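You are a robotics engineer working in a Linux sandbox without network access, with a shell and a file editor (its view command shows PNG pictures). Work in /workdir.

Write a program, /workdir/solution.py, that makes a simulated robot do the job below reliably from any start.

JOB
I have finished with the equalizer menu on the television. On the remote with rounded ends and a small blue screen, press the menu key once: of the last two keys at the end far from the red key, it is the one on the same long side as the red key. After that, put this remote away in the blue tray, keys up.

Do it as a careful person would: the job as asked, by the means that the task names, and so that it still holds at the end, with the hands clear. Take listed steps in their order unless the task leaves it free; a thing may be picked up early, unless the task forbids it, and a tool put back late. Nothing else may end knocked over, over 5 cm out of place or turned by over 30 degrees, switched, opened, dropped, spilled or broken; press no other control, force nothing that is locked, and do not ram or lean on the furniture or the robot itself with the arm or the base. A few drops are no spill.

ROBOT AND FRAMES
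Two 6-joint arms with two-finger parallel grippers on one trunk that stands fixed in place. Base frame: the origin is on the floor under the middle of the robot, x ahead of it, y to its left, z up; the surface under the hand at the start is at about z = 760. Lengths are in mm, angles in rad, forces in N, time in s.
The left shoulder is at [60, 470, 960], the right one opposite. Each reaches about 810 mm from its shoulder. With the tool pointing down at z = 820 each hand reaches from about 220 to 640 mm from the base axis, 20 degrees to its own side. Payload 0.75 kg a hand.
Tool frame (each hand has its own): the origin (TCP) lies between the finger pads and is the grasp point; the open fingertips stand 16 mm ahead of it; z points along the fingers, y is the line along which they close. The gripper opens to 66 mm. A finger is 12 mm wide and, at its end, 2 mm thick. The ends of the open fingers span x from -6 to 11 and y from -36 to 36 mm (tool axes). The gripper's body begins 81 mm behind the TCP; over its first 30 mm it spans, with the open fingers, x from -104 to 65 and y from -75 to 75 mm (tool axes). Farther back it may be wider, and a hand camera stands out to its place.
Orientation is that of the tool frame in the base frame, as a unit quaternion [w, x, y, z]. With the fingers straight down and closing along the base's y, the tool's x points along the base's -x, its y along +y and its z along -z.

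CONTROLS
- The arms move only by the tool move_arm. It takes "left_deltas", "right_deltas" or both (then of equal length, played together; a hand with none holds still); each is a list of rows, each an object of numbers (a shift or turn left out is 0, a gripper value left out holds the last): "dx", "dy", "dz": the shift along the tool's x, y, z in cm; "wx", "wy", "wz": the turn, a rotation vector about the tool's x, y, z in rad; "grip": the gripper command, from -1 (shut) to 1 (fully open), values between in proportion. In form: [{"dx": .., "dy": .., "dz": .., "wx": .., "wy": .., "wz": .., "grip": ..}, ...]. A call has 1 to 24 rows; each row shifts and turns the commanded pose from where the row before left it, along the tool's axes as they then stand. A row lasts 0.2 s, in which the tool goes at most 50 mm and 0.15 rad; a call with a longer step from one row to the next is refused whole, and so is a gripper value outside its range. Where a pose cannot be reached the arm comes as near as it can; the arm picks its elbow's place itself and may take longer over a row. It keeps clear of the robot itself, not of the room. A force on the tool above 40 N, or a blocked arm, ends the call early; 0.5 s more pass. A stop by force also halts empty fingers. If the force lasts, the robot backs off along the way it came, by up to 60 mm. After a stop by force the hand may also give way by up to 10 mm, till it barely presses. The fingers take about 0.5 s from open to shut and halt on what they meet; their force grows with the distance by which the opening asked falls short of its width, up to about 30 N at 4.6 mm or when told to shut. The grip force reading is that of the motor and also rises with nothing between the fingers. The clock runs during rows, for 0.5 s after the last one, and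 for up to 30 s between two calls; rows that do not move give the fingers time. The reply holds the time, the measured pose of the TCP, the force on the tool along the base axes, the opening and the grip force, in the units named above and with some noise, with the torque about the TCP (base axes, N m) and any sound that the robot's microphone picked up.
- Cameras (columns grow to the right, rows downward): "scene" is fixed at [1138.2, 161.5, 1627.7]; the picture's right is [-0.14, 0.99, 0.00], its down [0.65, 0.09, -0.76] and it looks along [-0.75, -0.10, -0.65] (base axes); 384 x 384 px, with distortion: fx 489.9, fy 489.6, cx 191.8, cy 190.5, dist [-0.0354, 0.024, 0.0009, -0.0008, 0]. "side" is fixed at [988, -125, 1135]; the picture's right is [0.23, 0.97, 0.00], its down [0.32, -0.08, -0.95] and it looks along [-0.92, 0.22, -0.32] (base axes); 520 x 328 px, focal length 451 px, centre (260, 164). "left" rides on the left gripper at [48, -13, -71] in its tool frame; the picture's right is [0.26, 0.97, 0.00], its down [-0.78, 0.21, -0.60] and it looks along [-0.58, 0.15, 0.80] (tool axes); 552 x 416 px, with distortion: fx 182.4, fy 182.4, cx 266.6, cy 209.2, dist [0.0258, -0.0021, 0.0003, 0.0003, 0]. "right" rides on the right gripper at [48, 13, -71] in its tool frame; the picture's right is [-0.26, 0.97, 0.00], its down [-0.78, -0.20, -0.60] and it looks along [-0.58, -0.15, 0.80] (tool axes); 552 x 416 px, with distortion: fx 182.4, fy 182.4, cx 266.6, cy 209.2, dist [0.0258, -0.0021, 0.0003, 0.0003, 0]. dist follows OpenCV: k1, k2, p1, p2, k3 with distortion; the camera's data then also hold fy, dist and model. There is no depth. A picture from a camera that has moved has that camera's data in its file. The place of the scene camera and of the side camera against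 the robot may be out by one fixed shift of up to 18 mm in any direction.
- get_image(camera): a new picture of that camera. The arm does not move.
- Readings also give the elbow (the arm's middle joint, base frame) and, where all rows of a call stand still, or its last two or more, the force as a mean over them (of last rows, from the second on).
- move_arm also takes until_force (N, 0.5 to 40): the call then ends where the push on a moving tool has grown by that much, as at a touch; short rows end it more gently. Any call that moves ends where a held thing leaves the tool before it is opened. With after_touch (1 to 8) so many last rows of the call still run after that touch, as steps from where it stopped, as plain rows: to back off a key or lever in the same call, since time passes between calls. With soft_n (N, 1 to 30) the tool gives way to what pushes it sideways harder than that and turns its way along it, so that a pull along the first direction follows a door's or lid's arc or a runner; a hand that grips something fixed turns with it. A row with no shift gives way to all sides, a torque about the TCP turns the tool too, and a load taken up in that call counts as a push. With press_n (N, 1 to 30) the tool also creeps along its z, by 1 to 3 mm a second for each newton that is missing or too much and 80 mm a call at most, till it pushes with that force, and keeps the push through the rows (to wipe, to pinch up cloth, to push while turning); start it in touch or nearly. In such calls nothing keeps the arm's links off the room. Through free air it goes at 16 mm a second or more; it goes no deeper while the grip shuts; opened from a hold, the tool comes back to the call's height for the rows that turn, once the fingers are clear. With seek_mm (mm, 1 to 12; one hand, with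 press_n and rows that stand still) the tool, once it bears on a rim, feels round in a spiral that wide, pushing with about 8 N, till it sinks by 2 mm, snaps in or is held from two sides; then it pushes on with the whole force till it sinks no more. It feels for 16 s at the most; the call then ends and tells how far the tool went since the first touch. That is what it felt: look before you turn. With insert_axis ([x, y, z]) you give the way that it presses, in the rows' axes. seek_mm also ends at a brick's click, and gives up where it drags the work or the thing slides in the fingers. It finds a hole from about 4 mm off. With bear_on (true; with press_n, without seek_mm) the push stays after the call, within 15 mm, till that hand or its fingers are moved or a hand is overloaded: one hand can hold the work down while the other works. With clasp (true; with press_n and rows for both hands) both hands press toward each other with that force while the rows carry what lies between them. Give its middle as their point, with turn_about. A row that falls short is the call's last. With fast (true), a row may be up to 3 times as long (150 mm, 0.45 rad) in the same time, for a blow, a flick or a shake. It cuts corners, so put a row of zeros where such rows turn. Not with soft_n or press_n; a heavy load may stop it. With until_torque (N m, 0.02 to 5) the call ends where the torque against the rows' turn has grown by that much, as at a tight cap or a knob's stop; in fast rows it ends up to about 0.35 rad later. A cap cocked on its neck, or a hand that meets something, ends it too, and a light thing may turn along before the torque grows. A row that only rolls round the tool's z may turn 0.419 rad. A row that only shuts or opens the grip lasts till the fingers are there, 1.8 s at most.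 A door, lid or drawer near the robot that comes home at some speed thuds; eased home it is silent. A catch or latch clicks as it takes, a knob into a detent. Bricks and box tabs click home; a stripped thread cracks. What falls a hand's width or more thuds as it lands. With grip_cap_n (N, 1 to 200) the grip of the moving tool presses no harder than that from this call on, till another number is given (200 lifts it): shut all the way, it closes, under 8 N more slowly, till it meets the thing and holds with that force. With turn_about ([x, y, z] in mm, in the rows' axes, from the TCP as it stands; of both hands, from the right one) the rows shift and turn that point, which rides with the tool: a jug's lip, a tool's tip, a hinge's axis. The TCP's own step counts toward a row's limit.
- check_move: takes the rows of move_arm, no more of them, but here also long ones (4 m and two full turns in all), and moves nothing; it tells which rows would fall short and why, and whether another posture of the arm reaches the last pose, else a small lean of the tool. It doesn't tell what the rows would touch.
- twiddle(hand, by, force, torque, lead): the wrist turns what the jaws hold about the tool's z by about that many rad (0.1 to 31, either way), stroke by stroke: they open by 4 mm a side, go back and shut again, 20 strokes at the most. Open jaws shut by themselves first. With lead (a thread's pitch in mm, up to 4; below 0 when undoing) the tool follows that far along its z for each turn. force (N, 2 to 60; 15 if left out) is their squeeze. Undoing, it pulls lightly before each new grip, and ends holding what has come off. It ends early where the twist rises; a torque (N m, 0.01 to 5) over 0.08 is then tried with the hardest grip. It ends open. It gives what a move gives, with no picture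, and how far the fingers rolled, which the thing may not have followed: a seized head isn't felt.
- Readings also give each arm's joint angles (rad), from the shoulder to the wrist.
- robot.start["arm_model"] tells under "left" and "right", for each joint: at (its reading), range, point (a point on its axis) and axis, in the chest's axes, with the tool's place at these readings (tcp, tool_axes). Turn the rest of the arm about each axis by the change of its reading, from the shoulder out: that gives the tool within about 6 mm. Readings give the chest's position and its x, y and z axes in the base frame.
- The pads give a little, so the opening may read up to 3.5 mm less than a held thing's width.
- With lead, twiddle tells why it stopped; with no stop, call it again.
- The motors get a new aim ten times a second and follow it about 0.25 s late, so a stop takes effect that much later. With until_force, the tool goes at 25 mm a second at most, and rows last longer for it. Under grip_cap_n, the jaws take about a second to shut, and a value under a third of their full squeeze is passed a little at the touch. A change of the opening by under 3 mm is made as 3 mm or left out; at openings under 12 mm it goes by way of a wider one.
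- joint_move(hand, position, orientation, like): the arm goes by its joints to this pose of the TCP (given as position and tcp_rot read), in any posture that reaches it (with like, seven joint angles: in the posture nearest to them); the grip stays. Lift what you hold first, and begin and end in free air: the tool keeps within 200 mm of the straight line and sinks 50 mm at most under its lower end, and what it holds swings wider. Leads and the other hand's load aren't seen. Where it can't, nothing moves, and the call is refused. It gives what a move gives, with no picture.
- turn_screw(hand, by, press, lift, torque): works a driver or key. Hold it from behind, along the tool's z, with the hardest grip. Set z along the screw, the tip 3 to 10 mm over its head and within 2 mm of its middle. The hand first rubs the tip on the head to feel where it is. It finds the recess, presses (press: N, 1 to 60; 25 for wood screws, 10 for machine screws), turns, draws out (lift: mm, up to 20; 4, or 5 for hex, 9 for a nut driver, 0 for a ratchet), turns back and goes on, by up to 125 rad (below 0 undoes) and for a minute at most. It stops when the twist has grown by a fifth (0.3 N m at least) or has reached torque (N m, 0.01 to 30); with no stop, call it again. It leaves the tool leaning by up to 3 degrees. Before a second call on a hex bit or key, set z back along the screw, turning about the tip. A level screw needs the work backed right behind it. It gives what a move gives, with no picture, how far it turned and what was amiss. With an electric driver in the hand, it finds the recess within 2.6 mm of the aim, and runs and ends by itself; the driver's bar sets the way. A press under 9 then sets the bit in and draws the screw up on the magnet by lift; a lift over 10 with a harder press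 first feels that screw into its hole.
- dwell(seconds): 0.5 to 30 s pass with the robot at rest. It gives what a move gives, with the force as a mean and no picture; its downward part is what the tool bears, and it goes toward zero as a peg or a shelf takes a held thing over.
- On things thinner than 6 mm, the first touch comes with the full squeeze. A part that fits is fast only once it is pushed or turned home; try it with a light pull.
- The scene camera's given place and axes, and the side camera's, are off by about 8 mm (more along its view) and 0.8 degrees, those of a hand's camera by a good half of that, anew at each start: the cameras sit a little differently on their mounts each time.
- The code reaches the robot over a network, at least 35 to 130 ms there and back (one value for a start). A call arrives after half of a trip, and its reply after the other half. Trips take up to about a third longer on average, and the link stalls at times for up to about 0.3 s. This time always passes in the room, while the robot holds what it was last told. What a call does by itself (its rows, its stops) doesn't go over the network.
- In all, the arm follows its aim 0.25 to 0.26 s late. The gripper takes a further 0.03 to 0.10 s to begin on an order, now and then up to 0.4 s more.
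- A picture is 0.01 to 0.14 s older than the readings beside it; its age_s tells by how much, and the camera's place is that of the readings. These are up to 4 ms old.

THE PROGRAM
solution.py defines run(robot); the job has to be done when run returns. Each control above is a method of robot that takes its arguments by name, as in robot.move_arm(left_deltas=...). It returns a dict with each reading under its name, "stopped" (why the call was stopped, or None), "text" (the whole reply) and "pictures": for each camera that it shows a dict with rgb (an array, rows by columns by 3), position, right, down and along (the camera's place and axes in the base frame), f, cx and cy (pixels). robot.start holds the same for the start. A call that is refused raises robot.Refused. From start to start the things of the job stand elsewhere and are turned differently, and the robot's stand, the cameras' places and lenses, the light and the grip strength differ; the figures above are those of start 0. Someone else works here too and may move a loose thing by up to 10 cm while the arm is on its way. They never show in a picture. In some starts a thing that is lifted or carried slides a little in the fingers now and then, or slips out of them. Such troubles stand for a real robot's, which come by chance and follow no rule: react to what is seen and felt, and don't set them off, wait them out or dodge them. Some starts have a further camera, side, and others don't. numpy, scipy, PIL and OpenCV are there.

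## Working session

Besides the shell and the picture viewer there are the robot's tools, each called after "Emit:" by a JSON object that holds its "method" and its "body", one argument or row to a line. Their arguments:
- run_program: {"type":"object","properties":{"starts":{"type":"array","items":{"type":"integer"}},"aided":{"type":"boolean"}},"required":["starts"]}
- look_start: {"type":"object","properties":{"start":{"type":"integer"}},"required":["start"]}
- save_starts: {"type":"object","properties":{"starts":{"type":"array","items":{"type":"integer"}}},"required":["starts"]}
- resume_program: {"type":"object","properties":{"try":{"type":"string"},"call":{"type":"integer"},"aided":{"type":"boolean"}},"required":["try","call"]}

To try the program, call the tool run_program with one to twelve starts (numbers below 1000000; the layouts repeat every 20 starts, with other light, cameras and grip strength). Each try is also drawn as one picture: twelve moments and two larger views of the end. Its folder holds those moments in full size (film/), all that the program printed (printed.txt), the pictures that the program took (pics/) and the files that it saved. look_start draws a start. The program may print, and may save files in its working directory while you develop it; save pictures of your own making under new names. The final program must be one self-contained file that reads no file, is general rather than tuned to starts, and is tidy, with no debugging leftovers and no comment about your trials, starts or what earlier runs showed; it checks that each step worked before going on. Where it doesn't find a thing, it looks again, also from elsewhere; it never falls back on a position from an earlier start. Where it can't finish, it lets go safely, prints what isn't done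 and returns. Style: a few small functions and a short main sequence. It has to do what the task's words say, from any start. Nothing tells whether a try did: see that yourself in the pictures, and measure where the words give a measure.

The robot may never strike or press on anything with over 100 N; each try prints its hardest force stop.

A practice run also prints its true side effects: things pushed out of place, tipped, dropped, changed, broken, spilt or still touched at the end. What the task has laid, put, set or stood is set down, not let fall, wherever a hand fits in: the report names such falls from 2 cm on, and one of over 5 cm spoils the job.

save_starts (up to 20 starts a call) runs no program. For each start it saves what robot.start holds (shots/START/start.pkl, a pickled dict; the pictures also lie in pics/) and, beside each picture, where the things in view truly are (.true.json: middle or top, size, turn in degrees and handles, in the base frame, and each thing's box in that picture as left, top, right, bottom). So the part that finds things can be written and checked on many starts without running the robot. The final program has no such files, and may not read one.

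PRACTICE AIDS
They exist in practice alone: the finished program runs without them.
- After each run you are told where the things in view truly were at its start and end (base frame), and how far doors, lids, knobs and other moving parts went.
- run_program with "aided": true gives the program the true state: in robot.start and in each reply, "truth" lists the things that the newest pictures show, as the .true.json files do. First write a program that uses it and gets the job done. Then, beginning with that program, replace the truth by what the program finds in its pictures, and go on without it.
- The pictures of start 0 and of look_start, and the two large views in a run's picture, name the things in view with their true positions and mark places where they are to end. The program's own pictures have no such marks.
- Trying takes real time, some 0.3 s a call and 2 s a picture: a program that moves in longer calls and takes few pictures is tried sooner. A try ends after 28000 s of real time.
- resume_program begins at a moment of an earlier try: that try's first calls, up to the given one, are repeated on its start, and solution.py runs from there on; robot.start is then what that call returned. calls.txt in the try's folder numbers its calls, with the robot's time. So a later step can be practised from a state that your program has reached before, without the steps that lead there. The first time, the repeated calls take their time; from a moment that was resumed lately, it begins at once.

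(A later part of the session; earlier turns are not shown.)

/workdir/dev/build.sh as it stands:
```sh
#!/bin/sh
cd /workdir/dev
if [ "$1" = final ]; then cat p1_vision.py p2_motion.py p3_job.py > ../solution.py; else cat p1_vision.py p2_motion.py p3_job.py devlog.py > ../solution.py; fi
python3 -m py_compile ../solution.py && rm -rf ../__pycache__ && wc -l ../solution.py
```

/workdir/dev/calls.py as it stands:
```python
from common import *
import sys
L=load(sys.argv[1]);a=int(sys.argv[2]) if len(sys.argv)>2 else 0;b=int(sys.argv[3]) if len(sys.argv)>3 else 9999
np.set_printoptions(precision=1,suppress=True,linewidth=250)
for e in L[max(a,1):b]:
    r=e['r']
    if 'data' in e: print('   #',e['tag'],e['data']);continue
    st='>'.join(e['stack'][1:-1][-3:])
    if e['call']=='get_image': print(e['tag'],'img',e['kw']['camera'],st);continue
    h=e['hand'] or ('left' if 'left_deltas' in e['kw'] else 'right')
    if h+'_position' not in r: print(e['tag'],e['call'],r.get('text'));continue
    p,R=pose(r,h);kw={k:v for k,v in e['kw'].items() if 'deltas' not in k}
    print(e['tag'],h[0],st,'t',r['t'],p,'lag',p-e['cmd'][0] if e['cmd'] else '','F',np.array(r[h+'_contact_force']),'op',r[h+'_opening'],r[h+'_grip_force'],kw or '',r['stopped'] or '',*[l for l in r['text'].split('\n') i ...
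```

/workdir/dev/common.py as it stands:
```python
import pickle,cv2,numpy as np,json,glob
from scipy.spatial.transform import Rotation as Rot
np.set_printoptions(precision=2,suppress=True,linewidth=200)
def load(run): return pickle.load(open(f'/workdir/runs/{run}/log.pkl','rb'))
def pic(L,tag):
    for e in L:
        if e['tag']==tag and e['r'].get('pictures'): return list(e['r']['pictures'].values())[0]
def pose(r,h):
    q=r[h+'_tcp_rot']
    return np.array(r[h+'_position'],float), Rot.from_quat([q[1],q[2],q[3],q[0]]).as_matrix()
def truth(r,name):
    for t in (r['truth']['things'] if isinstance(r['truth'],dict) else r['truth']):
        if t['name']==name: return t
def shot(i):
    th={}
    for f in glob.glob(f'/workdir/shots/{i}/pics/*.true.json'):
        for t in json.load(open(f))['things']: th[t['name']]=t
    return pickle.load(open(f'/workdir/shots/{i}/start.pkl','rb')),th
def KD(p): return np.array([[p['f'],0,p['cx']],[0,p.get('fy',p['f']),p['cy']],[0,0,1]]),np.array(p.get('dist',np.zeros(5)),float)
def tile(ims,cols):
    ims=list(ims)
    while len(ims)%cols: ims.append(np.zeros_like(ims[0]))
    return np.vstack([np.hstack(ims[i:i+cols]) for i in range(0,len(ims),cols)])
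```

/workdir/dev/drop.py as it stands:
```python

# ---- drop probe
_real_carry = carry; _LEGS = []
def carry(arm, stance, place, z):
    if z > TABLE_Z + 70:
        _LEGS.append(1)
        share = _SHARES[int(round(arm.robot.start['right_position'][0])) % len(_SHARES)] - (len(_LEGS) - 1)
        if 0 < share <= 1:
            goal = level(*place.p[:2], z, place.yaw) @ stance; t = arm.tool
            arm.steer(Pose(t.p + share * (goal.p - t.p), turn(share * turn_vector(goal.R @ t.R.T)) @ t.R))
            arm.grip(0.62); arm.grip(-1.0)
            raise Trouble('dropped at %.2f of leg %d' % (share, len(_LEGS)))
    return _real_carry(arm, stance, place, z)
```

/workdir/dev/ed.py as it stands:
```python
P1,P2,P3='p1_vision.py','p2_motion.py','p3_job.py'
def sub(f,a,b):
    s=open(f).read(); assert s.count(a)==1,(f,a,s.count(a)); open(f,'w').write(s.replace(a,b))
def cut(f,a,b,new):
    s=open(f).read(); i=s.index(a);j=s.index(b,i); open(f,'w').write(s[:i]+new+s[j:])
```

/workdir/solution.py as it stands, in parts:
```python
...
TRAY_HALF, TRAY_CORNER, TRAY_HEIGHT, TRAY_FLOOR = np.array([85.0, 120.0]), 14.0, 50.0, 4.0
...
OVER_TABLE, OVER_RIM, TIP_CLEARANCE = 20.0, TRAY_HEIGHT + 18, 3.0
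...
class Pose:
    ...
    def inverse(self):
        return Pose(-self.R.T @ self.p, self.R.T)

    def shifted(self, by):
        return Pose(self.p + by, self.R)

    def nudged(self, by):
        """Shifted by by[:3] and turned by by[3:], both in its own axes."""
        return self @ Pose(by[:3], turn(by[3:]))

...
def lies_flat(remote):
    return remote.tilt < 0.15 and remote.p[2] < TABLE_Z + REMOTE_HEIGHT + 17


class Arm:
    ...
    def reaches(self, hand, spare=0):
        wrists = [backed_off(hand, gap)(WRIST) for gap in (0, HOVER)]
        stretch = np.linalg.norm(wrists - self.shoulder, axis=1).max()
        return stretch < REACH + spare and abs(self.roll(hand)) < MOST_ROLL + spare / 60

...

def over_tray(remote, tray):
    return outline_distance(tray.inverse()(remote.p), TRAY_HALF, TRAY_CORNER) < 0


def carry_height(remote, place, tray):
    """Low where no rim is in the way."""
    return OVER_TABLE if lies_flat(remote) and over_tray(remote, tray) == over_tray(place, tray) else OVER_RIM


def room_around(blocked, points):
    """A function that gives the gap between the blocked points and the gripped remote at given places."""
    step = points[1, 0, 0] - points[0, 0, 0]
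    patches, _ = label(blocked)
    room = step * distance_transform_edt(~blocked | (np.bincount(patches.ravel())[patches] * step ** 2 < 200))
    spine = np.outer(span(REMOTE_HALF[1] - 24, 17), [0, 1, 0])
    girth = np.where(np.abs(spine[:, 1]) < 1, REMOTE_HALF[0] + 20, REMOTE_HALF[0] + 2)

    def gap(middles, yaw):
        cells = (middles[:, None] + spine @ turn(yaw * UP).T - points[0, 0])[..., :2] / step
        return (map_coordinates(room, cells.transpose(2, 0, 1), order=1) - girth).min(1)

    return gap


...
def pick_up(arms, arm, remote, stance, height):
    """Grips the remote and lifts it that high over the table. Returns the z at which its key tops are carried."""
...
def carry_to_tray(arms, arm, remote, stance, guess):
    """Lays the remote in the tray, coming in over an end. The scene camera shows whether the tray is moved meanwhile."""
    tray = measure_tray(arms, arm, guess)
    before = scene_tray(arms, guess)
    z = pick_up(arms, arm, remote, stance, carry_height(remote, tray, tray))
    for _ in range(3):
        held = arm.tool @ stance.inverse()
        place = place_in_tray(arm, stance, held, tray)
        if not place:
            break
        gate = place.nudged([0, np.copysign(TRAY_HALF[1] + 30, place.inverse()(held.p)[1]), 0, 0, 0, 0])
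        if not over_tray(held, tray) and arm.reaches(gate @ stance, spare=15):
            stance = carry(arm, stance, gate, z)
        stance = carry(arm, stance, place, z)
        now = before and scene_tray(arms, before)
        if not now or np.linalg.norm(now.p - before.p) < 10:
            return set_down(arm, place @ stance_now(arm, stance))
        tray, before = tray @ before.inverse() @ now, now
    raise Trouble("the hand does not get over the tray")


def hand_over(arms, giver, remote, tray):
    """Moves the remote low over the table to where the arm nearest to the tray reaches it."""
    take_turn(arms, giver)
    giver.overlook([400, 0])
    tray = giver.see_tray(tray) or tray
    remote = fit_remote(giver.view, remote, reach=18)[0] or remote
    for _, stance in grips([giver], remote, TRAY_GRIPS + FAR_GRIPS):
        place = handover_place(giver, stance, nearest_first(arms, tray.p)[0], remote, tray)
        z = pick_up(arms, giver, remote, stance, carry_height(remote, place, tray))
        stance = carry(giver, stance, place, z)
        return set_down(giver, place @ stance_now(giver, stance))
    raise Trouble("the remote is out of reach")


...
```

Emit:
{"method": "run_program", "body": {
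  "starts": [1,9,7,11,12,5]
}}

```text
start 1: the program ran to its end; ended at 155 s after 124 calls; force stops 0; side effects: none; picture: runs/013_start1/film.png
truly, at the start (base frame, mm): universal remote menu key middle [341.0, -120.0, 779.0], slid to -0.0 (shut 0.0, open 1.0); universal remote middle [339.0, -55.0, 769.0], turned 14.0 degrees; blue parts tray top [380.0, 180.0, 764.0], turned 0.0 degrees; universal remote quieter key middle [335.0, -101.0, 779.0], slid to -0.0 (shut 0.0, open 1.0); universal remote down key middle [349.0, -98.0, 779.0], slid to -0.0 (shut 0.0, open 1.0); universal remote mute key middle [367.0, -114.0, 779.0], slid to -0.0 (shut 0.0, open 1.0); universal remote left key middle [331.0, -86.0, 779.0], slid to -0.0 (shut 0.0, open 1.0); universal remote louder key middle [364.0, -94.0, 779.0], slid to -0.0 (shut 0.0, open 1.0); universal remote right key middle [360.0, -79.0, 779.0], slid to -0.0 (shut 0.0, open 1.0); universal remote aspect key middle [327.0, -70.0, 779.0], slid to -0.0 (shut 0.0, open 1.0); universal remote up key middle [342.0, -67.0, 779.0], slid to -0.0 (shut 0.0, open 1.0); parts tray middle [380.0, 180.0, 785.0], turned 0.0 degrees; universal remote av key middle [356.0, -63.0, 779.0], slid to -0.0 (shut 0.0, open 1.0); universal remote power key middle [309.0, 12.0, 779.0], slid to -0.0 (shut 0.0, open 1.0); universal remote source key middle [335.0, 18.0, 779.0], slid to -0.0 (shut 0.0, open 1.0); power adapter middle [598.0, 203.0, 811.0], turned -78.0 degrees
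truly, at the end (base frame, mm): universal remote menu key middle [384.0, 101.0, 783.0], slid to -0.0 (shut 0.0, open 1.0); universal remote middle [396.0, 165.0, 773.0], turned 1.0 degrees; blue parts tray top [380.0, 181.0, 764.0], turned 0.0 degrees; universal remote power key middle [382.0, 237.0, 783.0], slid to -0.0 (shut 0.0, open 1.0); universal remote source key middle [408.0, 237.0, 783.0], slid to -0.0 (shut 0.0, open 1.0); parts tray middle [380.0, 181.0, 785.0], turned 0.0 degrees; universal remote aspect key middle [382.0, 153.0, 783.0], slid to -0.0 (shut 0.0, open 1.0); universal remote up key middle [397.0, 153.0, 783.0], slid to -0.0 (shut 0.0, open 1.0); universal remote av key middle [412.0, 153.0, 783.0], slid to -0.0 (shut 0.0, open 1.0); universal remote left key middle [382.0, 137.0, 783.0], slid to -0.0 (shut 0.0, open 1.0); universal remote right key middle [412.0, 137.0, 783.0], slid to -0.0 (shut 0.0, open 1.0); universal remote quieter key middle [382.0, 121.0, 783.0], slid to -0.0 (shut 0.0, open 1.0); universal remote down key middle [397.0, 121.0, 783.0], slid to -0.0 (shut 0.0, open 1.0); universal remote louder key middle [412.0, 121.0, 783.0], slid to -0.0 (shut 0.0, open 1.0); universal remote mute key middle [410.0, 101.0, 783.0], slid to -0.0 (shut 0.0, open 1.0); power adapter middle [598.0, 203.0, 811.0], turned -78.0 degrees
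truly, parts that move: universal remote menu key slides from 0 (shut) to 1 (open) mm: -0 at the start, -0 to -0 on the way, -0 at the end; universal remote quieter key slides from 0 (shut) to 1 (open) mm: -0 at the start, -0 to -0 on the way, -0 at the end; universal remote down key slides from 0 (shut) to 1 (open) mm: -0 at the start, -0 to -0 on the way, -0 at the end; universal remote mute key slides from 0 (shut) to 1 (open) mm: -0 at the start, -0 to -0 on the way, -0 at the end; universal remote left key slides from 0 (shut) to 1 (open) mm: -0 at the start, -0 to -0 on the way, -0 at the end; universal remote louder key slides from 0 (shut) to 1 (open) mm: -0 at the start, -0 to -0 on the way, -0 at the end; universal remote right key slides from 0 (shut) to 1 (open) mm: -0 at the start, -0 to -0 on the way, -0 at the end; universal remote aspect key slides from 0 (shut) to 1 (open) mm: -0 at the start, -0 to -0 on the way, -0 at the end
Trying again: dropped at 0.50 of leg 1
Trying again: stopped in row 5 (left hand): the held thing left the tool; the commanded pose is now the measured one
Trying again: stopped in row 4 (left hand): the held thing left the tool; the commanded pose is now the measured one
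Done: the menu key is pressed once and the remote lies in the tray.

start 9: the program ran to its end; ended at 89 s after 75 calls; force stops 0; side effects: none; picture: runs/013_start9/film.png
truly, at the start (base frame, mm): universal remote menu key middle [367.0, -136.0, 779.0], slid to -0.0 (shut 0.0, open 1.0); universal remote middle [359.0, -71.0, 769.0], turned 18.0 degrees; blue parts tray top [380.0, 180.0, 764.0], turned 0.0 degrees; parts tray middle [380.0, 180.0, 785.0], turned 0.0 degrees; universal remote source key middle [349.0, 1.0, 779.0], slid to -0.0 (shut 0.0, open 1.0); universal remote power key middle [324.0, -7.0, 779.0], slid to -0.0 (shut 0.0, open 1.0); universal remote quieter key middle [358.0, -118.0, 779.0], slid to -0.0 (shut 0.0, open 1.0); universal remote left key middle [353.0, -102.0, 779.0], slid to -0.0 (shut 0.0, open 1.0); universal remote down key middle [373.0, -113.0, 779.0], slid to -0.0 (shut 0.0, open 1.0); universal remote aspect key middle [348.0, -87.0, 779.0], slid to -0.0 (shut 0.0, open 1.0); universal remote mute key middle [391.0, -128.0, 779.0], slid to -0.0 (shut 0.0, open 1.0); universal remote louder key middle [387.0, -108.0, 779.0], slid to -0.0 (shut 0.0, open 1.0); universal remote up key middle [363.0, -82.0, 779.0], slid to -0.0 (shut 0.0, open 1.0); universal remote right key middle [382.0, -93.0, 779.0], slid to -0.0 (shut 0.0, open 1.0); universal remote av key middle [377.0, -78.0, 779.0], slid to -0.0 (shut 0.0, open 1.0); television plug middle [629.0, 76.0, 857.0], turned -78.0 degrees
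truly, at the end (base frame, mm): universal remote menu key middle [376.0, 108.0, 783.0], slid to -0.0 (shut 0.0, open 1.0); universal remote middle [388.0, 172.0, 773.0], turned 1.0 degrees; blue parts tray top [380.0, 180.0, 764.0], turned 0.0 degrees; universal remote aspect key middle [374.0, 160.0, 783.0], slid to -0.0 (shut 0.0, open 1.0); universal remote up key middle [389.0, 160.0, 783.0], slid to -0.0 (shut 0.0, open 1.0); universal remote av key middle [404.0, 160.0, 783.0], slid to -0.0 (shut 0.0, open 1.0); universal remote left key middle [374.0, 144.0, 783.0], slid to -0.0 (shut 0.0, open 1.0); universal remote right key middle [404.0, 144.0, 783.0], slid to -0.0 (shut 0.0, open 1.0); parts tray middle [380.0, 180.0, 785.0], turned 0.0 degrees; universal remote quieter key middle [374.0, 128.0, 783.0], slid to -0.0 (shut 0.0, open 1.0); universal remote down key middle [389.0, 128.0, 783.0], slid to -0.0 (shut 0.0, open 1.0); universal remote power key middle [374.0, 244.0, 783.0], slid to -0.0 (shut 0.0, open 1.0); universal remote louder key middle [404.0, 128.0, 783.0], slid to -0.0 (shut 0.0, open 1.0); universal remote source key middle [400.0, 244.0, 783.0], slid to -0.0 (shut 0.0, open 1.0); universal remote mute key middle [402.0, 108.0, 783.0], slid to -0.0 (shut 0.0, open 1.0); power adapter middle [598.0, 203.0, 811.0], turned -78.0 degrees
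truly, parts that move: universal remote menu key slides from 0 (shut) to 1 (open) mm: -0 at the start, -0 to -0 on the way, -0 at the end; universal remote source key slides from 0 (shut) to 1 (open) mm: -0 at the start, -0 to -0 on the way, -0 at the end; universal remote power key slides from 0 (shut) to 1 (open) mm: -0 at the start, -0 to -0 on the way, -0 at the end; universal remote quieter key slides from 0 (shut) to 1 (open) mm: -0 at the start, -0 to -0 on the way, -0 at the end; universal remote left key slides from 0 (shut) to 1 (open) mm: -0 at the start, -0 to -0 on the way, -0 at the end; universal remote down key slides from 0 (shut) to 1 (open) mm: -0 at the start, -0 to -0 on the way, -0 at the end; universal remote aspect key slides from 0 (shut) to 1 (open) mm: -0 at the start, -0 to -0 on the way, -0 at the end; universal remote mute key slides from 0 (shut) to 1 (open) mm: -0 at the start, -0 to -0 on the way, -0 at the end
Trying again: dropped at 0.35 of leg 2
Done: the menu key is pressed once and the remote lies in the tray.

start 7: the program ran to its end; ended at 77 s after 74 calls; force stops 0; side effects: remote was dropped, not set down; universal remote was let fall 6 cm into its place; picture: runs/013_start7/film.png
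truly, at the start (base frame, mm): universal remote menu key middle [377.0, -85.0, 779.0], slid to -0.0 (shut 0.0, open 1.0); universal remote middle [386.0, -20.0, 769.0], turned 4.0 degrees; blue parts tray top [380.0, 230.0, 764.0], turned 0.0 degrees; universal remote quieter key middle [374.0, -65.0, 779.0], slid to -0.0 (shut 0.0, open 1.0); universal remote left key middle [373.0, -49.0, 779.0], slid to -0.0 (shut 0.0, open 1.0); universal remote aspect key middle [372.0, -33.0, 779.0], slid to -0.0 (shut 0.0, open 1.0); universal remote down key middle [389.0, -64.0, 779.0], slid to -0.0 (shut 0.0, open 1.0); universal remote up key middle [387.0, -32.0, 779.0], slid to -0.0 (shut 0.0, open 1.0); universal remote louder key middle [404.0, -63.0, 779.0], slid to -0.0 (shut 0.0, open 1.0); universal remote right key middle [403.0, -47.0, 779.0], slid to -0.0 (shut 0.0, open 1.0); universal remote mute key middle [403.0, -83.0, 779.0], slid to -0.0 (shut 0.0, open 1.0); universal remote av key middle [402.0, -31.0, 779.0], slid to -0.0 (shut 0.0, open 1.0); universal remote power key middle [369.0, 51.0, 779.0], slid to -0.0 (shut 0.0, open 1.0); universal remote source key middle [395.0, 53.0, 779.0], slid to -0.0 (shut 0.0, open 1.0); parts tray middle [380.0, 230.0, 785.0], turned 0.0 degrees; light pen plug middle [486.0, -199.0, 767.0], turned 0.0 degrees
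truly, at the end (base frame, mm): universal remote menu key middle [374.0, 160.0, 783.0], slid to -0.0 (shut 0.0, open 1.0); universal remote middle [387.0, 225.0, 773.0], turned 0.0 degrees; blue parts tray top [380.0, 230.0, 764.0], turned 0.0 degrees; universal remote up key middle [387.0, 213.0, 783.0], slid to -0.0 (shut 0.0, open 1.0); universal remote aspect key middle [372.0, 212.0, 783.0], slid to -0.0 (shut 0.0, open 1.0); universal remote av key middle [402.0, 213.0, 783.0], slid to -0.0 (shut 0.0, open 1.0); universal remote left key middle [372.0, 196.0, 783.0], slid to -0.0 (shut 0.0, open 1.0); universal remote right key middle [402.0, 197.0, 783.0], slid to -0.0 (shut 0.0, open 1.0); parts tray middle [380.0, 230.0, 785.0], turned 0.0 degrees; universal remote down key middle [387.0, 181.0, 783.0], slid to -0.0 (shut 0.0, open 1.0); universal remote quieter key middle [372.0, 180.0, 783.0], slid to -0.0 (shut 0.0, open 1.0); universal remote louder key middle [402.0, 181.0, 783.0], slid to -0.0 (shut 0.0, open 1.0); universal remote power key middle [373.0, 296.0, 783.0], slid to -0.0 (shut 0.0, open 1.0); universal remote source key middle [399.0, 297.0, 783.0], slid to -0.0 (shut 0.0, open 1.0); universal remote mute key middle [400.0, 161.0, 783.0], slid to -0.0 (shut 0.0, open 1.0); power adapter middle [598.0, 254.0, 811.0], turned -78.0 degrees
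truly, parts that move: universal remote menu key slides from 0 (shut) to 1 (open) mm: -0 at the start, -0 to -0 on the way, -0 at the end; universal remote quieter key slides from 0 (shut) to 1 (open) mm: -0 at the start, -0 to -0 on the way, -0 at the end; universal remote left key slides from 0 (shut) to 1 (open) mm: -0 at the start, -0 to -0 on the way, -0 at the end; universal remote aspect key slides from 0 (shut) to 1 (open) mm: -0 at the start, -0 to -0 on the way, -0 at the end; universal remote down key slides from 0 (shut) to 1 (open) mm: -0 at the start, -0 to -0 on the way, -0 at the end; universal remote up key slides from 0 (shut) to 1 (open) mm: -0 at the start, -0 to -0 on the way, -0 at the end; universal remote louder key slides from 0 (shut) to 1 (open) mm: -0 at the start, -0 to -0 on the way, -0 at the end; universal remote right key slides from 0 (shut) to 1 (open) mm: -0 at the start, -0 to -0 on the way, -0 at the end
Trying again: dropped at 0.90 of leg 2
Done: the menu key is pressed once and the remote lies in the tray.

start 11: the program ran to its end; ended at 110 s after 100 calls; force stops 0; side effects: none; picture: runs/013_start11/film.png
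truly, at the start (base frame, mm): universal remote menu key middle [437.0, -180.0, 779.0], slid to -0.0 (shut 0.0, open 1.0); universal remote middle [402.0, -125.0, 769.0], turned 44.0 degrees; blue parts tray top [430.0, 130.0, 764.0], turned 0.0 degrees; universal remote left key middle [411.0, -156.0, 779.0], slid to -0.0 (shut 0.0, open 1.0); universal remote quieter key middle [422.0, -167.0, 779.0], slid to -0.0 (shut 0.0, open 1.0); universal remote aspect key middle [400.0, -144.0, 779.0], slid to -0.0 (shut 0.0, open 1.0); universal remote down key middle [433.0, -157.0, 779.0], slid to -0.0 (shut 0.0, open 1.0); universal remote up key middle [410.0, -134.0, 779.0], slid to -0.0 (shut 0.0, open 1.0); universal remote right key middle [432.0, -135.0, 779.0], slid to -0.0 (shut 0.0, open 1.0); universal remote louder key middle [443.0, -146.0, 779.0], slid to -0.0 (shut 0.0, open 1.0); universal remote av key middle [421.0, -123.0, 779.0], slid to -0.0 (shut 0.0, open 1.0); universal remote mute key middle [456.0, -162.0, 779.0], slid to -0.0 (shut 0.0, open 1.0); universal remote power key middle [342.0, -83.0, 779.0], slid to -0.0 (shut 0.0, open 1.0); universal remote source key middle [361.0, -64.0, 779.0], slid to -0.0 (shut 0.0, open 1.0); light pen plug middle [536.0, -299.0, 767.0], turned 0.0 degrees; parts tray middle [430.0, 130.0, 785.0], turned 0.0 degrees
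truly, at the end (base frame, mm): universal remote menu key middle [432.0, 59.0, 783.0], slid to -0.0 (shut 0.0, open 1.0); universal remote middle [443.0, 123.0, 773.0], turned 1.0 degrees; blue parts tray top [430.0, 130.0, 764.0], turned 0.0 degrees; universal remote up key middle [444.0, 111.0, 783.0], slid to -0.0 (shut 0.0, open 1.0); universal remote aspect key middle [429.0, 111.0, 783.0], slid to -0.0 (shut 0.0, open 1.0); universal remote av key middle [459.0, 112.0, 783.0], slid to -0.0 (shut 0.0, open 1.0); universal remote left key middle [429.0, 95.0, 783.0], slid to -0.0 (shut 0.0, open 1.0); universal remote right key middle [459.0, 96.0, 783.0], slid to -0.0 (shut 0.0, open 1.0); parts tray middle [430.0, 130.0, 785.0], turned 0.0 degrees; universal remote down key middle [445.0, 79.0, 783.0], slid to -0.0 (shut 0.0, open 1.0); universal remote quieter key middle [430.0, 79.0, 783.0], slid to -0.0 (shut 0.0, open 1.0); universal remote louder key middle [460.0, 80.0, 783.0], slid to -0.0 (shut 0.0, open 1.0); universal remote power key middle [429.0, 195.0, 783.0], slid to -0.0 (shut 0.0, open 1.0); universal remote source key middle [455.0, 196.0, 783.0], slid to -0.0 (shut 0.0, open 1.0); universal remote mute key middle [458.0, 60.0, 783.0], slid to -0.0 (shut 0.0, open 1.0); power adapter middle [648.0, 153.0, 811.0], turned -78.0 degrees
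truly, parts that move: universal remote menu key slides from 0 (shut) to 1 (open) mm: -0 at the start, -0 to -0 on the way, -0 at the end; universal remote left key slides from 0 (shut) to 1 (open) mm: -0 at the start, -0 to -0 on the way, -0 at the end; universal remote quieter key slides from 0 (shut) to 1 (open) mm: -0 at the start, -0 to -0 on the way, -0 at the end; universal remote aspect key slides from 0 (shut) to 1 (open) mm: -0 at the start, -0 to -0 on the way, -0 at the end; universal remote down key slides from 0 (shut) to 1 (open) mm: -0 at the start, -0 to -0 on the way, -0 at the end; universal remote up key slides from 0 (shut) to 1 (open) mm: -0 at the start, -0 to -0 on the way, -0 at the end; universal remote right key slides from 0 (shut) to 1 (open) mm: -0 at the start, -0 to -0 on the way, -0 at the end; universal remote louder key slides from 0 (shut) to 1 (open) mm: -0 at the start, -0 to -0 on the way, -0 at the end
Trying again: dropped at 0.80 of leg 1
Done: the menu key is pressed once and the remote lies in the tray.

start 12: the program ran to its end; ended at 113 s after 101 calls; force stops 0; side effects: none; picture: runs/013_start12/film.png
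truly, at the start (base frame, mm): universal remote menu key middle [449.0, -194.0, 779.0], slid to -0.0 (shut 0.0, open 1.0); universal remote middle [466.0, -131.0, 769.0], turned -3.0 degrees; blue parts tray top [430.0, 130.0, 764.0], turned 0.0 degrees; universal remote quieter key middle [449.0, -174.0, 779.0], slid to -0.0 (shut 0.0, open 1.0); universal remote left key middle [449.0, -158.0, 779.0], slid to -0.0 (shut 0.0, open 1.0); universal remote aspect key middle [450.0, -142.0, 779.0], slid to -0.0 (shut 0.0, open 1.0); universal remote down key middle [464.0, -175.0, 779.0], slid to -0.0 (shut 0.0, open 1.0); universal remote mute key middle [475.0, -196.0, 779.0], slid to -0.0 (shut 0.0, open 1.0); universal remote up key middle [465.0, -143.0, 779.0], slid to -0.0 (shut 0.0, open 1.0); universal remote louder key middle [478.0, -176.0, 779.0], slid to -0.0 (shut 0.0, open 1.0); parts tray middle [430.0, 130.0, 785.0], turned 0.0 degrees; universal remote right key middle [479.0, -160.0, 779.0], slid to -0.0 (shut 0.0, open 1.0); universal remote av key middle [480.0, -144.0, 779.0], slid to -0.0 (shut 0.0, open 1.0); universal remote power key middle [457.0, -58.0, 779.0], slid to -0.0 (shut 0.0, open 1.0); universal remote source key middle [483.0, -60.0, 779.0], slid to -0.0 (shut 0.0, open 1.0); light pen plug middle [536.0, -299.0, 767.0], turned 0.0 degrees
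truly, at the end (base frame, mm): universal remote menu key middle [422.0, 57.0, 783.0], slid to -0.0 (shut 0.0, open 1.0); universal remote middle [435.0, 122.0, 773.0], turned 0.0 degrees; blue parts tray top [422.0, 128.0, 764.0], turned 0.0 degrees; universal remote up key middle [435.0, 110.0, 783.0], slid to -0.0 (shut 0.0, open 1.0); universal remote aspect key middle [420.0, 109.0, 783.0], slid to -0.0 (shut 0.0, open 1.0); universal remote av key middle [450.0, 110.0, 783.0], slid to -0.0 (shut 0.0, open 1.0); universal remote left key middle [420.0, 93.0, 783.0], slid to -0.0 (shut 0.0, open 1.0); universal remote right key middle [450.0, 94.0, 783.0], slid to -0.0 (shut 0.0, open 1.0); parts tray middle [422.0, 128.0, 785.0], turned 0.0 degrees; universal remote down key middle [435.0, 78.0, 783.0], slid to -0.0 (shut 0.0, open 1.0); universal remote quieter key middle [420.0, 77.0, 783.0], slid to -0.0 (shut 0.0, open 1.0); universal remote louder key middle [450.0, 78.0, 783.0], slid to -0.0 (shut 0.0, open 1.0); universal remote power key middle [421.0, 193.0, 783.0], slid to -0.0 (shut 0.0, open 1.0); universal remote source key middle [447.0, 194.0, 783.0], slid to -0.0 (shut 0.0, open 1.0); universal remote mute key middle [448.0, 58.0, 783.0], slid to -0.0 (shut 0.0, open 1.0); power adapter middle [648.0, 153.0, 811.0], turned -78.0 degrees
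truly, parts that move: universal remote menu key slides from 0 (shut) to 1 (open) mm: -0 at the start, -0 to -0 on the way, -0 at the end; universal remote quieter key slides from 0 (shut) to 1 (open) mm: -0 at the start, -0 to -0 on the way, -0 at the end; universal remote left key slides from 0 (shut) to 1 (open) mm: -0 at the start, -0 to -0 on the way, -0 at the end; universal remote aspect key slides from 0 (shut) to 1 (open) mm: -0 at the start, -0 to -0 on the way, -0 at the end; universal remote down key slides from 0 (shut) to 1 (open) mm: -0 at the start, -0 to -0 on the way, -0 at the end; universal remote mute key slides from 0 (shut) to 1 (open) mm: -0 at the start, -0 to -0 on the way, -0 at the end; universal remote up key slides from 0 (shut) to 1 (open) mm: -0 at the start, -0 to -0 on the way, -0 at the end; universal remote louder key slides from 0 (shut) to 1 (open) mm: -0 at the start, -0 to -0 on the way, -0 at the end
Trying again: dropped at 0.50 of leg 1
Done: the menu key is pressed once and the remote lies in the tray.

start 5: the program ran to its end; ended at 116 s after 100 calls; force stops 0; side effects: none; picture: runs/013_start5/film.png
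truly, at the start (base frame, mm): universal remote menu key middle [392.0, -166.0, 779.0], slid to -0.0 (shut 0.0, open 1.0); universal remote middle [386.0, -101.0, 769.0], turned 16.0 degrees; blue parts tray top [430.0, 130.0, 764.0], turned 0.0 degrees; universal remote quieter key middle [384.0, -148.0, 779.0], slid to -0.0 (shut 0.0, open 1.0); universal remote mute key middle [417.0, -159.0, 779.0], slid to -0.0 (shut 0.0, open 1.0); universal remote down key middle [398.0, -143.0, 779.0], slid to -0.0 (shut 0.0, open 1.0); universal remote left key middle [379.0, -132.0, 779.0], slid to -0.0 (shut 0.0, open 1.0); universal remote louder key middle [413.0, -139.0, 779.0], slid to -0.0 (shut 0.0, open 1.0); universal remote aspect key middle [375.0, -117.0, 779.0], slid to -0.0 (shut 0.0, open 1.0); universal remote right key middle [408.0, -124.0, 779.0], slid to -0.0 (shut 0.0, open 1.0); universal remote up key middle [389.0, -113.0, 779.0], slid to -0.0 (shut 0.0, open 1.0); universal remote av key middle [404.0, -108.0, 779.0], slid to -0.0 (shut 0.0, open 1.0); universal remote power key middle [353.0, -36.0, 779.0], slid to -0.0 (shut 0.0, open 1.0); universal remote source key middle [378.0, -28.0, 779.0], slid to -0.0 (shut 0.0, open 1.0); parts tray middle [430.0, 130.0, 785.0], turned 0.0 degrees; light pen plug middle [536.0, -299.0, 767.0], turned 0.0 degrees
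truly, at the end (base frame, mm): universal remote menu key middle [429.0, 60.0, 783.0], slid to -0.0 (shut 0.0, open 1.0); universal remote middle [441.0, 124.0, 773.0], turned 0.0 degrees; blue parts tray top [430.0, 130.0, 764.0], turned 0.0 degrees; universal remote up key middle [441.0, 112.0, 783.0], slid to -0.0 (shut 0.0, open 1.0); universal remote aspect key middle [426.0, 112.0, 783.0], slid to -0.0 (shut 0.0, open 1.0); universal remote av key middle [456.0, 112.0, 783.0], slid to -0.0 (shut 0.0, open 1.0); universal remote left key middle [426.0, 96.0, 783.0], slid to -0.0 (shut 0.0, open 1.0); universal remote right key middle [456.0, 96.0, 783.0], slid to -0.0 (shut 0.0, open 1.0); parts tray middle [430.0, 130.0, 785.0], turned 0.0 degrees; universal remote power key middle [428.0, 196.0, 783.0], slid to -0.0 (shut 0.0, open 1.0); universal remote down key middle [441.0, 80.0, 783.0], slid to -0.0 (shut 0.0, open 1.0); universal remote quieter key middle [426.0, 80.0, 783.0], slid to -0.0 (shut 0.0, open 1.0); universal remote source key middle [454.0, 196.0, 783.0], slid to -0.0 (shut 0.0, open 1.0); universal remote louder key middle [456.0, 80.0, 783.0], slid to -0.0 (shut 0.0, open 1.0); universal remote mute key middle [455.0, 60.0, 783.0], slid to -0.0 (shut 0.0, open 1.0); power adapter middle [648.0, 153.0, 811.0], turned -78.0 degrees
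truly, parts that move: universal remote menu key slides from 0 (shut) to 1 (open) mm: -0 at the start, -0 to -0 on the way, -0 at the end; universal remote quieter key slides from 0 (shut) to 1 (open) mm: -0 at the start, -0 to -0 on the way, -0 at the end; universal remote mute key slides from 0 (shut) to 1 (open) mm: -0 at the start, -0 to -0 on the way, -0 at the end; universal remote down key slides from 0 (shut) to 1 (open) mm: -0 at the start, -0 to -0 on the way, -0 at the end; universal remote left key slides from 0 (shut) to 1 (open) mm: -0 at the start, -0 to -0 on the way, -0 at the end; universal remote louder key slides from 0 (shut) to 1 (open) mm: -0 at the start, -0 to -0 on the way, -0 at the end; universal remote aspect key slides from 0 (shut) to 1 (open) mm: -0 at the start, -0 to -0 on the way, -0 at the end; universal remote right key slides from 0 (shut) to 1 (open) mm: -0 at the start, -0 to -0 on the way, -0 at the end
Trying again: dropped at 0.80 of leg 1
Done: the menu key is pressed once and the remote lies in the tray.
```

```bash
cd /workdir/dev; python3 calls.py 013_start1 55 150 | grep -E "pick_up>grip t|the held|steer" | cut -c1-130; python3 calls.py 013_start7 60 100 | grep -E "pick_up>grip t|the held|steer|set_down|#" | cut -c1-130; python3 calls.py 013_start12 72 130 | grep -E "pick_up|the held|steer|set_down|#" | grep -v img| cut -c1-130
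```

```text
68 l carry_to_tray>pick_up>grip t 78.4 [340.5  -8.7 813.2] lag [ 1.5 -1.8  9. ] F [-2.1  3.3  6. ] op 49.5 23.2  
69 l steer>move>play t 79.4 [337.   -1.  820.7] lag [ -2.2   7.5 -23.9] F [ -0.3  -1.2 -10.2] op 49.5 24.0  
70 l steer>move>play t 80.3 [337.9  -2.4 852.1] lag [ -1.3   6.1 -25.4] F [  1.6  -1.3 -10.4] op 49.5 23.8  
73 l steer>move>play t 81.8 [334.5   2.2 858.3] lag [ -2.5   2.8 -19.2] F [ 10.1 -19.   -6.5] op 49.5 24.1  
74 l steer>move>play t 84.1 [380.1  40.6 872.3] lag [-3.4  2.1 -5.2] F [0.7 0.3 0.4] op 0.0 18.9  stopped in row 5 (left hand): th
96 l carry_to_tray>pick_up>grip t 107.0 [344.7 -19.3 810.9] lag [-0.1 -1.6  5.7] F [-8.7 13.2  3.5] op 49.5 23.6  
97 l steer>move>play t 108.2 [341.4 -11.1 823.2] lag [ -2.8   6.  -22.8] F [  3.3  -5.8 -10.3] op 49.5 23.7  
98 l steer>move>play t 109.2 [341.9 -11.5 850.3] lag [ -2.3   5.6 -24.1] F [ 1.5 -1.6 -9.5] op 49.5 24.3  
101 l steer>move>play t 110.8 [339.5  -8.1 855.3] lag [ -1.6   2.1 -19.1] F [ 10.9 -19.   -5.8] op 49.5 24.2  
102 l steer>move>play t 112.9 [382.7  31.  869.3] lag [-2.6  1.5 -5.1] F [-0.8  1.  -0.8] op 0.0 19.1  stopped in row 4 (left hand
124 l carry_to_tray>pick_up>grip t 138.3 [339.1 -12.  810.4] lag [ 1.4 -1.7  7.1] F [-7.7 11.8  4.9] op 49.5 24.2  
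125 l steer>move>play t 139.3 [337.9  -7.9 821.6] lag [ -2.4   5.2 -25. ] F [  0.2  -1.3 -11. ] op 49.5 23.9  
126 l steer>move>play t 140.3 [338.8  -9.2 853.1] lag [ -1.5   3.9 -25.6] F [  0.1  -1.3 -10.6] op 49.5 24.1  
129 l steer>move>play t 141.9 [337.2  -5.8 859.7] lag [ -0.6   2.2 -19. ] F [ 12.1 -18.8  -5.9] op 49.5 24.0  
130 l steer>move>play t 143.1 [382.2  41.1 860.6] lag [ -4.7   2.5 -18.1] F [-2.4  2.2 -8.3] op 49.5 24.2  
133 l steer>move>play t 145.3 [388.1 185.9 866.4] lag [ -2.5  -3.5 -12.3] F [14.6 -8.7 -6.4] op 49.5 24.0  
   # hover {'jump': array([ 1., -1.,  0.]), 'yaw': 0}
70 l carry_to_tray>pick_up>grip t 66.0 [382.1 212.2 783.1] lag [ 3.  -1.5  5.2] F [0.3 0.4 7.8] op 49.6 24.6  
71 l steer>move>play t 66.8 [377.3 217.7 785.5] lag [ -4.9   4.8 -13.7] F [ -0.1   0.5 -10.9] op 49.6 24.4  
72 l steer>move>play t 67.6 [377.9 217.3 804.8] lag [ -4.3   4.4 -13.4] F [  0.6   1.1 -11. ] op 49.6 24.2  
   # stance {'shift': array([ 0.2, -1.2, -2. ]), 'turn': array([-0.6,  0.1,  0.1]), 'lost': False}
75 l steer>move>play t 68.7 [380.3 229.3 807.4] lag [ -1.7   0.3 -10.8] F [10.8 -9.2 -7.5] op 49.6 24.2  
   # scene {'p': array([378., 220.])}
   # stance {'shift': array([-0. , -0.1, -0.1]), 'turn': array([-0.1, -0. ,  0. ]), 'lost': False}
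80 l set_down>move>play t 70.8 [385.1 226.9 795.1] lag [ 3.1 -2.   4.9] F [ 1.6 -1.8  3.5] op 49.6 23.8  
81 l carry_to_tray>set_down>feel_down t 72.3 [385.6 226.2 783.2] lag [ 3.6 -2.7 36.6] F [0.7 0.1 1.8] op 49.6 24.5 {'until_force':
82 l carry_to_tray>set_down>feel_down t 73.5 [385.8 226.  783.3] lag [ 3.8 -2.9 31.8] F [-3.5  3.3  0.5] op 49.6 24.1 {'until_forc
83 l set_down>withdraw>grip t 75.1 [385.6 226.1 783.3] lag [ 3.6 -2.8  0. ] F [-0.2 -0.4  0.2] op 65.5 0.0  
72 l carry_to_tray>pick_up>grip t 67.6 [320.7 -62.6 784.5] lag [3.  2.2 3.1] F [-6.5 13.   4.1] op 49.6 33.3  
73 l steer>move>play t 68.7 [320.1 -54.9 820.4] lag [ -0.2   7.4 -29.2] F [ -0.5   1.7 -10.6] op 49.6 32.7  
74 l steer>move>play t 69.7 [320.6 -56.7 852.2] lag [  0.3   5.6 -29.6] F [ -0.7   1.  -11.1] op 49.6 33.3  
75 l steer>move>play t 71.3 [375.2  39.6 864.3] lag [ -2.2   1.9 -17.7] F [ 14.9 -18.7  -4. ] op 49.6 32.7  
   # scene {'p': array([417., 114.])}
   # scene {'p': array([417., 114.])}
   # hover {'jump': array([-4., 12., -2.]), 'yaw': 4}
98 l pick_up>shift>play t 95.8 [387.2 109.3 813.3] lag [ 3.7  4.  10. ] F [-7.2 10.8  7.3] op 65.4 0.0  
99 l pick_up>shift>play t 96.6 [384.  104.4 808. ] lag [5.3 0.8 9.5] F [0.  2.  7.4] op 65.4 0.0  
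100 l carry_to_tray>pick_up>grip t 98.0 [383.2 103.7 806.7] lag [4.5 0.1 8.2] F [-5.1  8.1  7.5] op 49.6 33.4  
101 l steer>move>play t 99.1 [380.  113.7 822.1] lag [ -2.5   6.1 -15.9] F [  1.5   0.2 -10.7] op 49.6 32.6  
102 l steer>move>play t 99.9 [380.5 112.8 847.3] lag [ -2.    5.2 -14.8] F [ -1.7   0.6 -10.9] op 49.6 33.4  
   # stance {'shift': array([ 0.1, -2. , -1.8]), 'turn': array([-0.8,  1.3,  1.2]), 'lost': False}
105 l steer>move>play t 101.2 [379.8 115.3 865.8] lag [0.6 2.  3.7] F [-12.7  13.4  -2.1] op 49.6 33.0  
106 l steer>move>play t 102.3 [430.9 125.8 864.6] lag [-2.  -0.9  2.5] F [-16.5  13.4  -2.7] op 49.6 32.6  
   # scene {'p': array([410., 113.])}
   # stance {'shift': array([ 0.3, -0.3, -0.3]), 'turn': array([-0.2,  0.3, -0.2]), 'lost': False}
111 l set_down>move>play t 104.7 [433.1 124.9 840.7] lag [-0.1 -1.5  6.6] F [ 2.8 -3.5  3.4] op 49.6 32.4  
112 l carry_to_tray>set_down>feel_down t 108.1 [434.3 124.1 783.8] lag [ 1.1 -2.3 36. ] F [-1.1  1.  -1. ] op 49.6 33.3 {'until_fo
113 l carry_to_tray>set_down>feel_down t 109.3 [434.5 124.  783.9] lag [ 1.3 -2.4 29.5] F [-6.1  6.2 -0.4] op 49.6 33.0 {'until_fo
114 l set_down>withdraw>grip t 111.2 [434.4 124.1 784. ] lag [ 1.2 -2.3  0.1] F [-1.8  1.4 -0.8] op 65.7 0.1  
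```

```bash
cd /workdir/dev; python3 - <<'E'
from ed import *
cut(P3,'def carry_height','def room_around','')
sub(P3,'z = pick_up(arms, arm, remote, stance, carry_height(remote, tray, tray))','z = pick_up(arms, arm, remote, stance, OVER_RIM)')
sub(P3,'z = pick_up(arms, giver, remote, stance, carry_height(remote, place, tray))','z = pick_up(arms, giver, remote, stance, OVER_TABLE if lies_flat(remote) and not over_tray(remote, tray) else OVER_RIM)')
sub(P3,'''        gate = place.nudged([0, np.copysign(TRAY_HALF[1] + 30, place.inverse()(held.p)[1]), 0, 0, 0, 0])
        if not over_tray(held, tray) and arm.reaches(gate @ stance, spare=15):
            stance = carry(arm, stance, gate, z)
        stance = carry(arm, stance, place, z)
''','''        for spot in way_in(arm, stance, held, place):
            stance = carry(arm, stance, spot, z)
''')
sub(P3,'def over_tray','''def way_in(arm, stance, remote, place):
    """The spots over which the remote goes to its place: if it is far, first onto the tray's middle line."""
    along = place.inverse()(remote.p)[1]
    for length in (150, 120, 90):
        gate = place.shifted(np.copysign(length, along) * place.R[:, 1])
        if abs(along) > length and arm.reaches(gate @ stance, spare=10):
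            return [gate, place]
    return [place]


def over_tray''')
E
./build.sh; (cat drop.py; echo '_SHARES=[1.6,1.75,1.99,1.9]; _TV=False') >> ../solution.py
```

```text
961 ../solution.py
```

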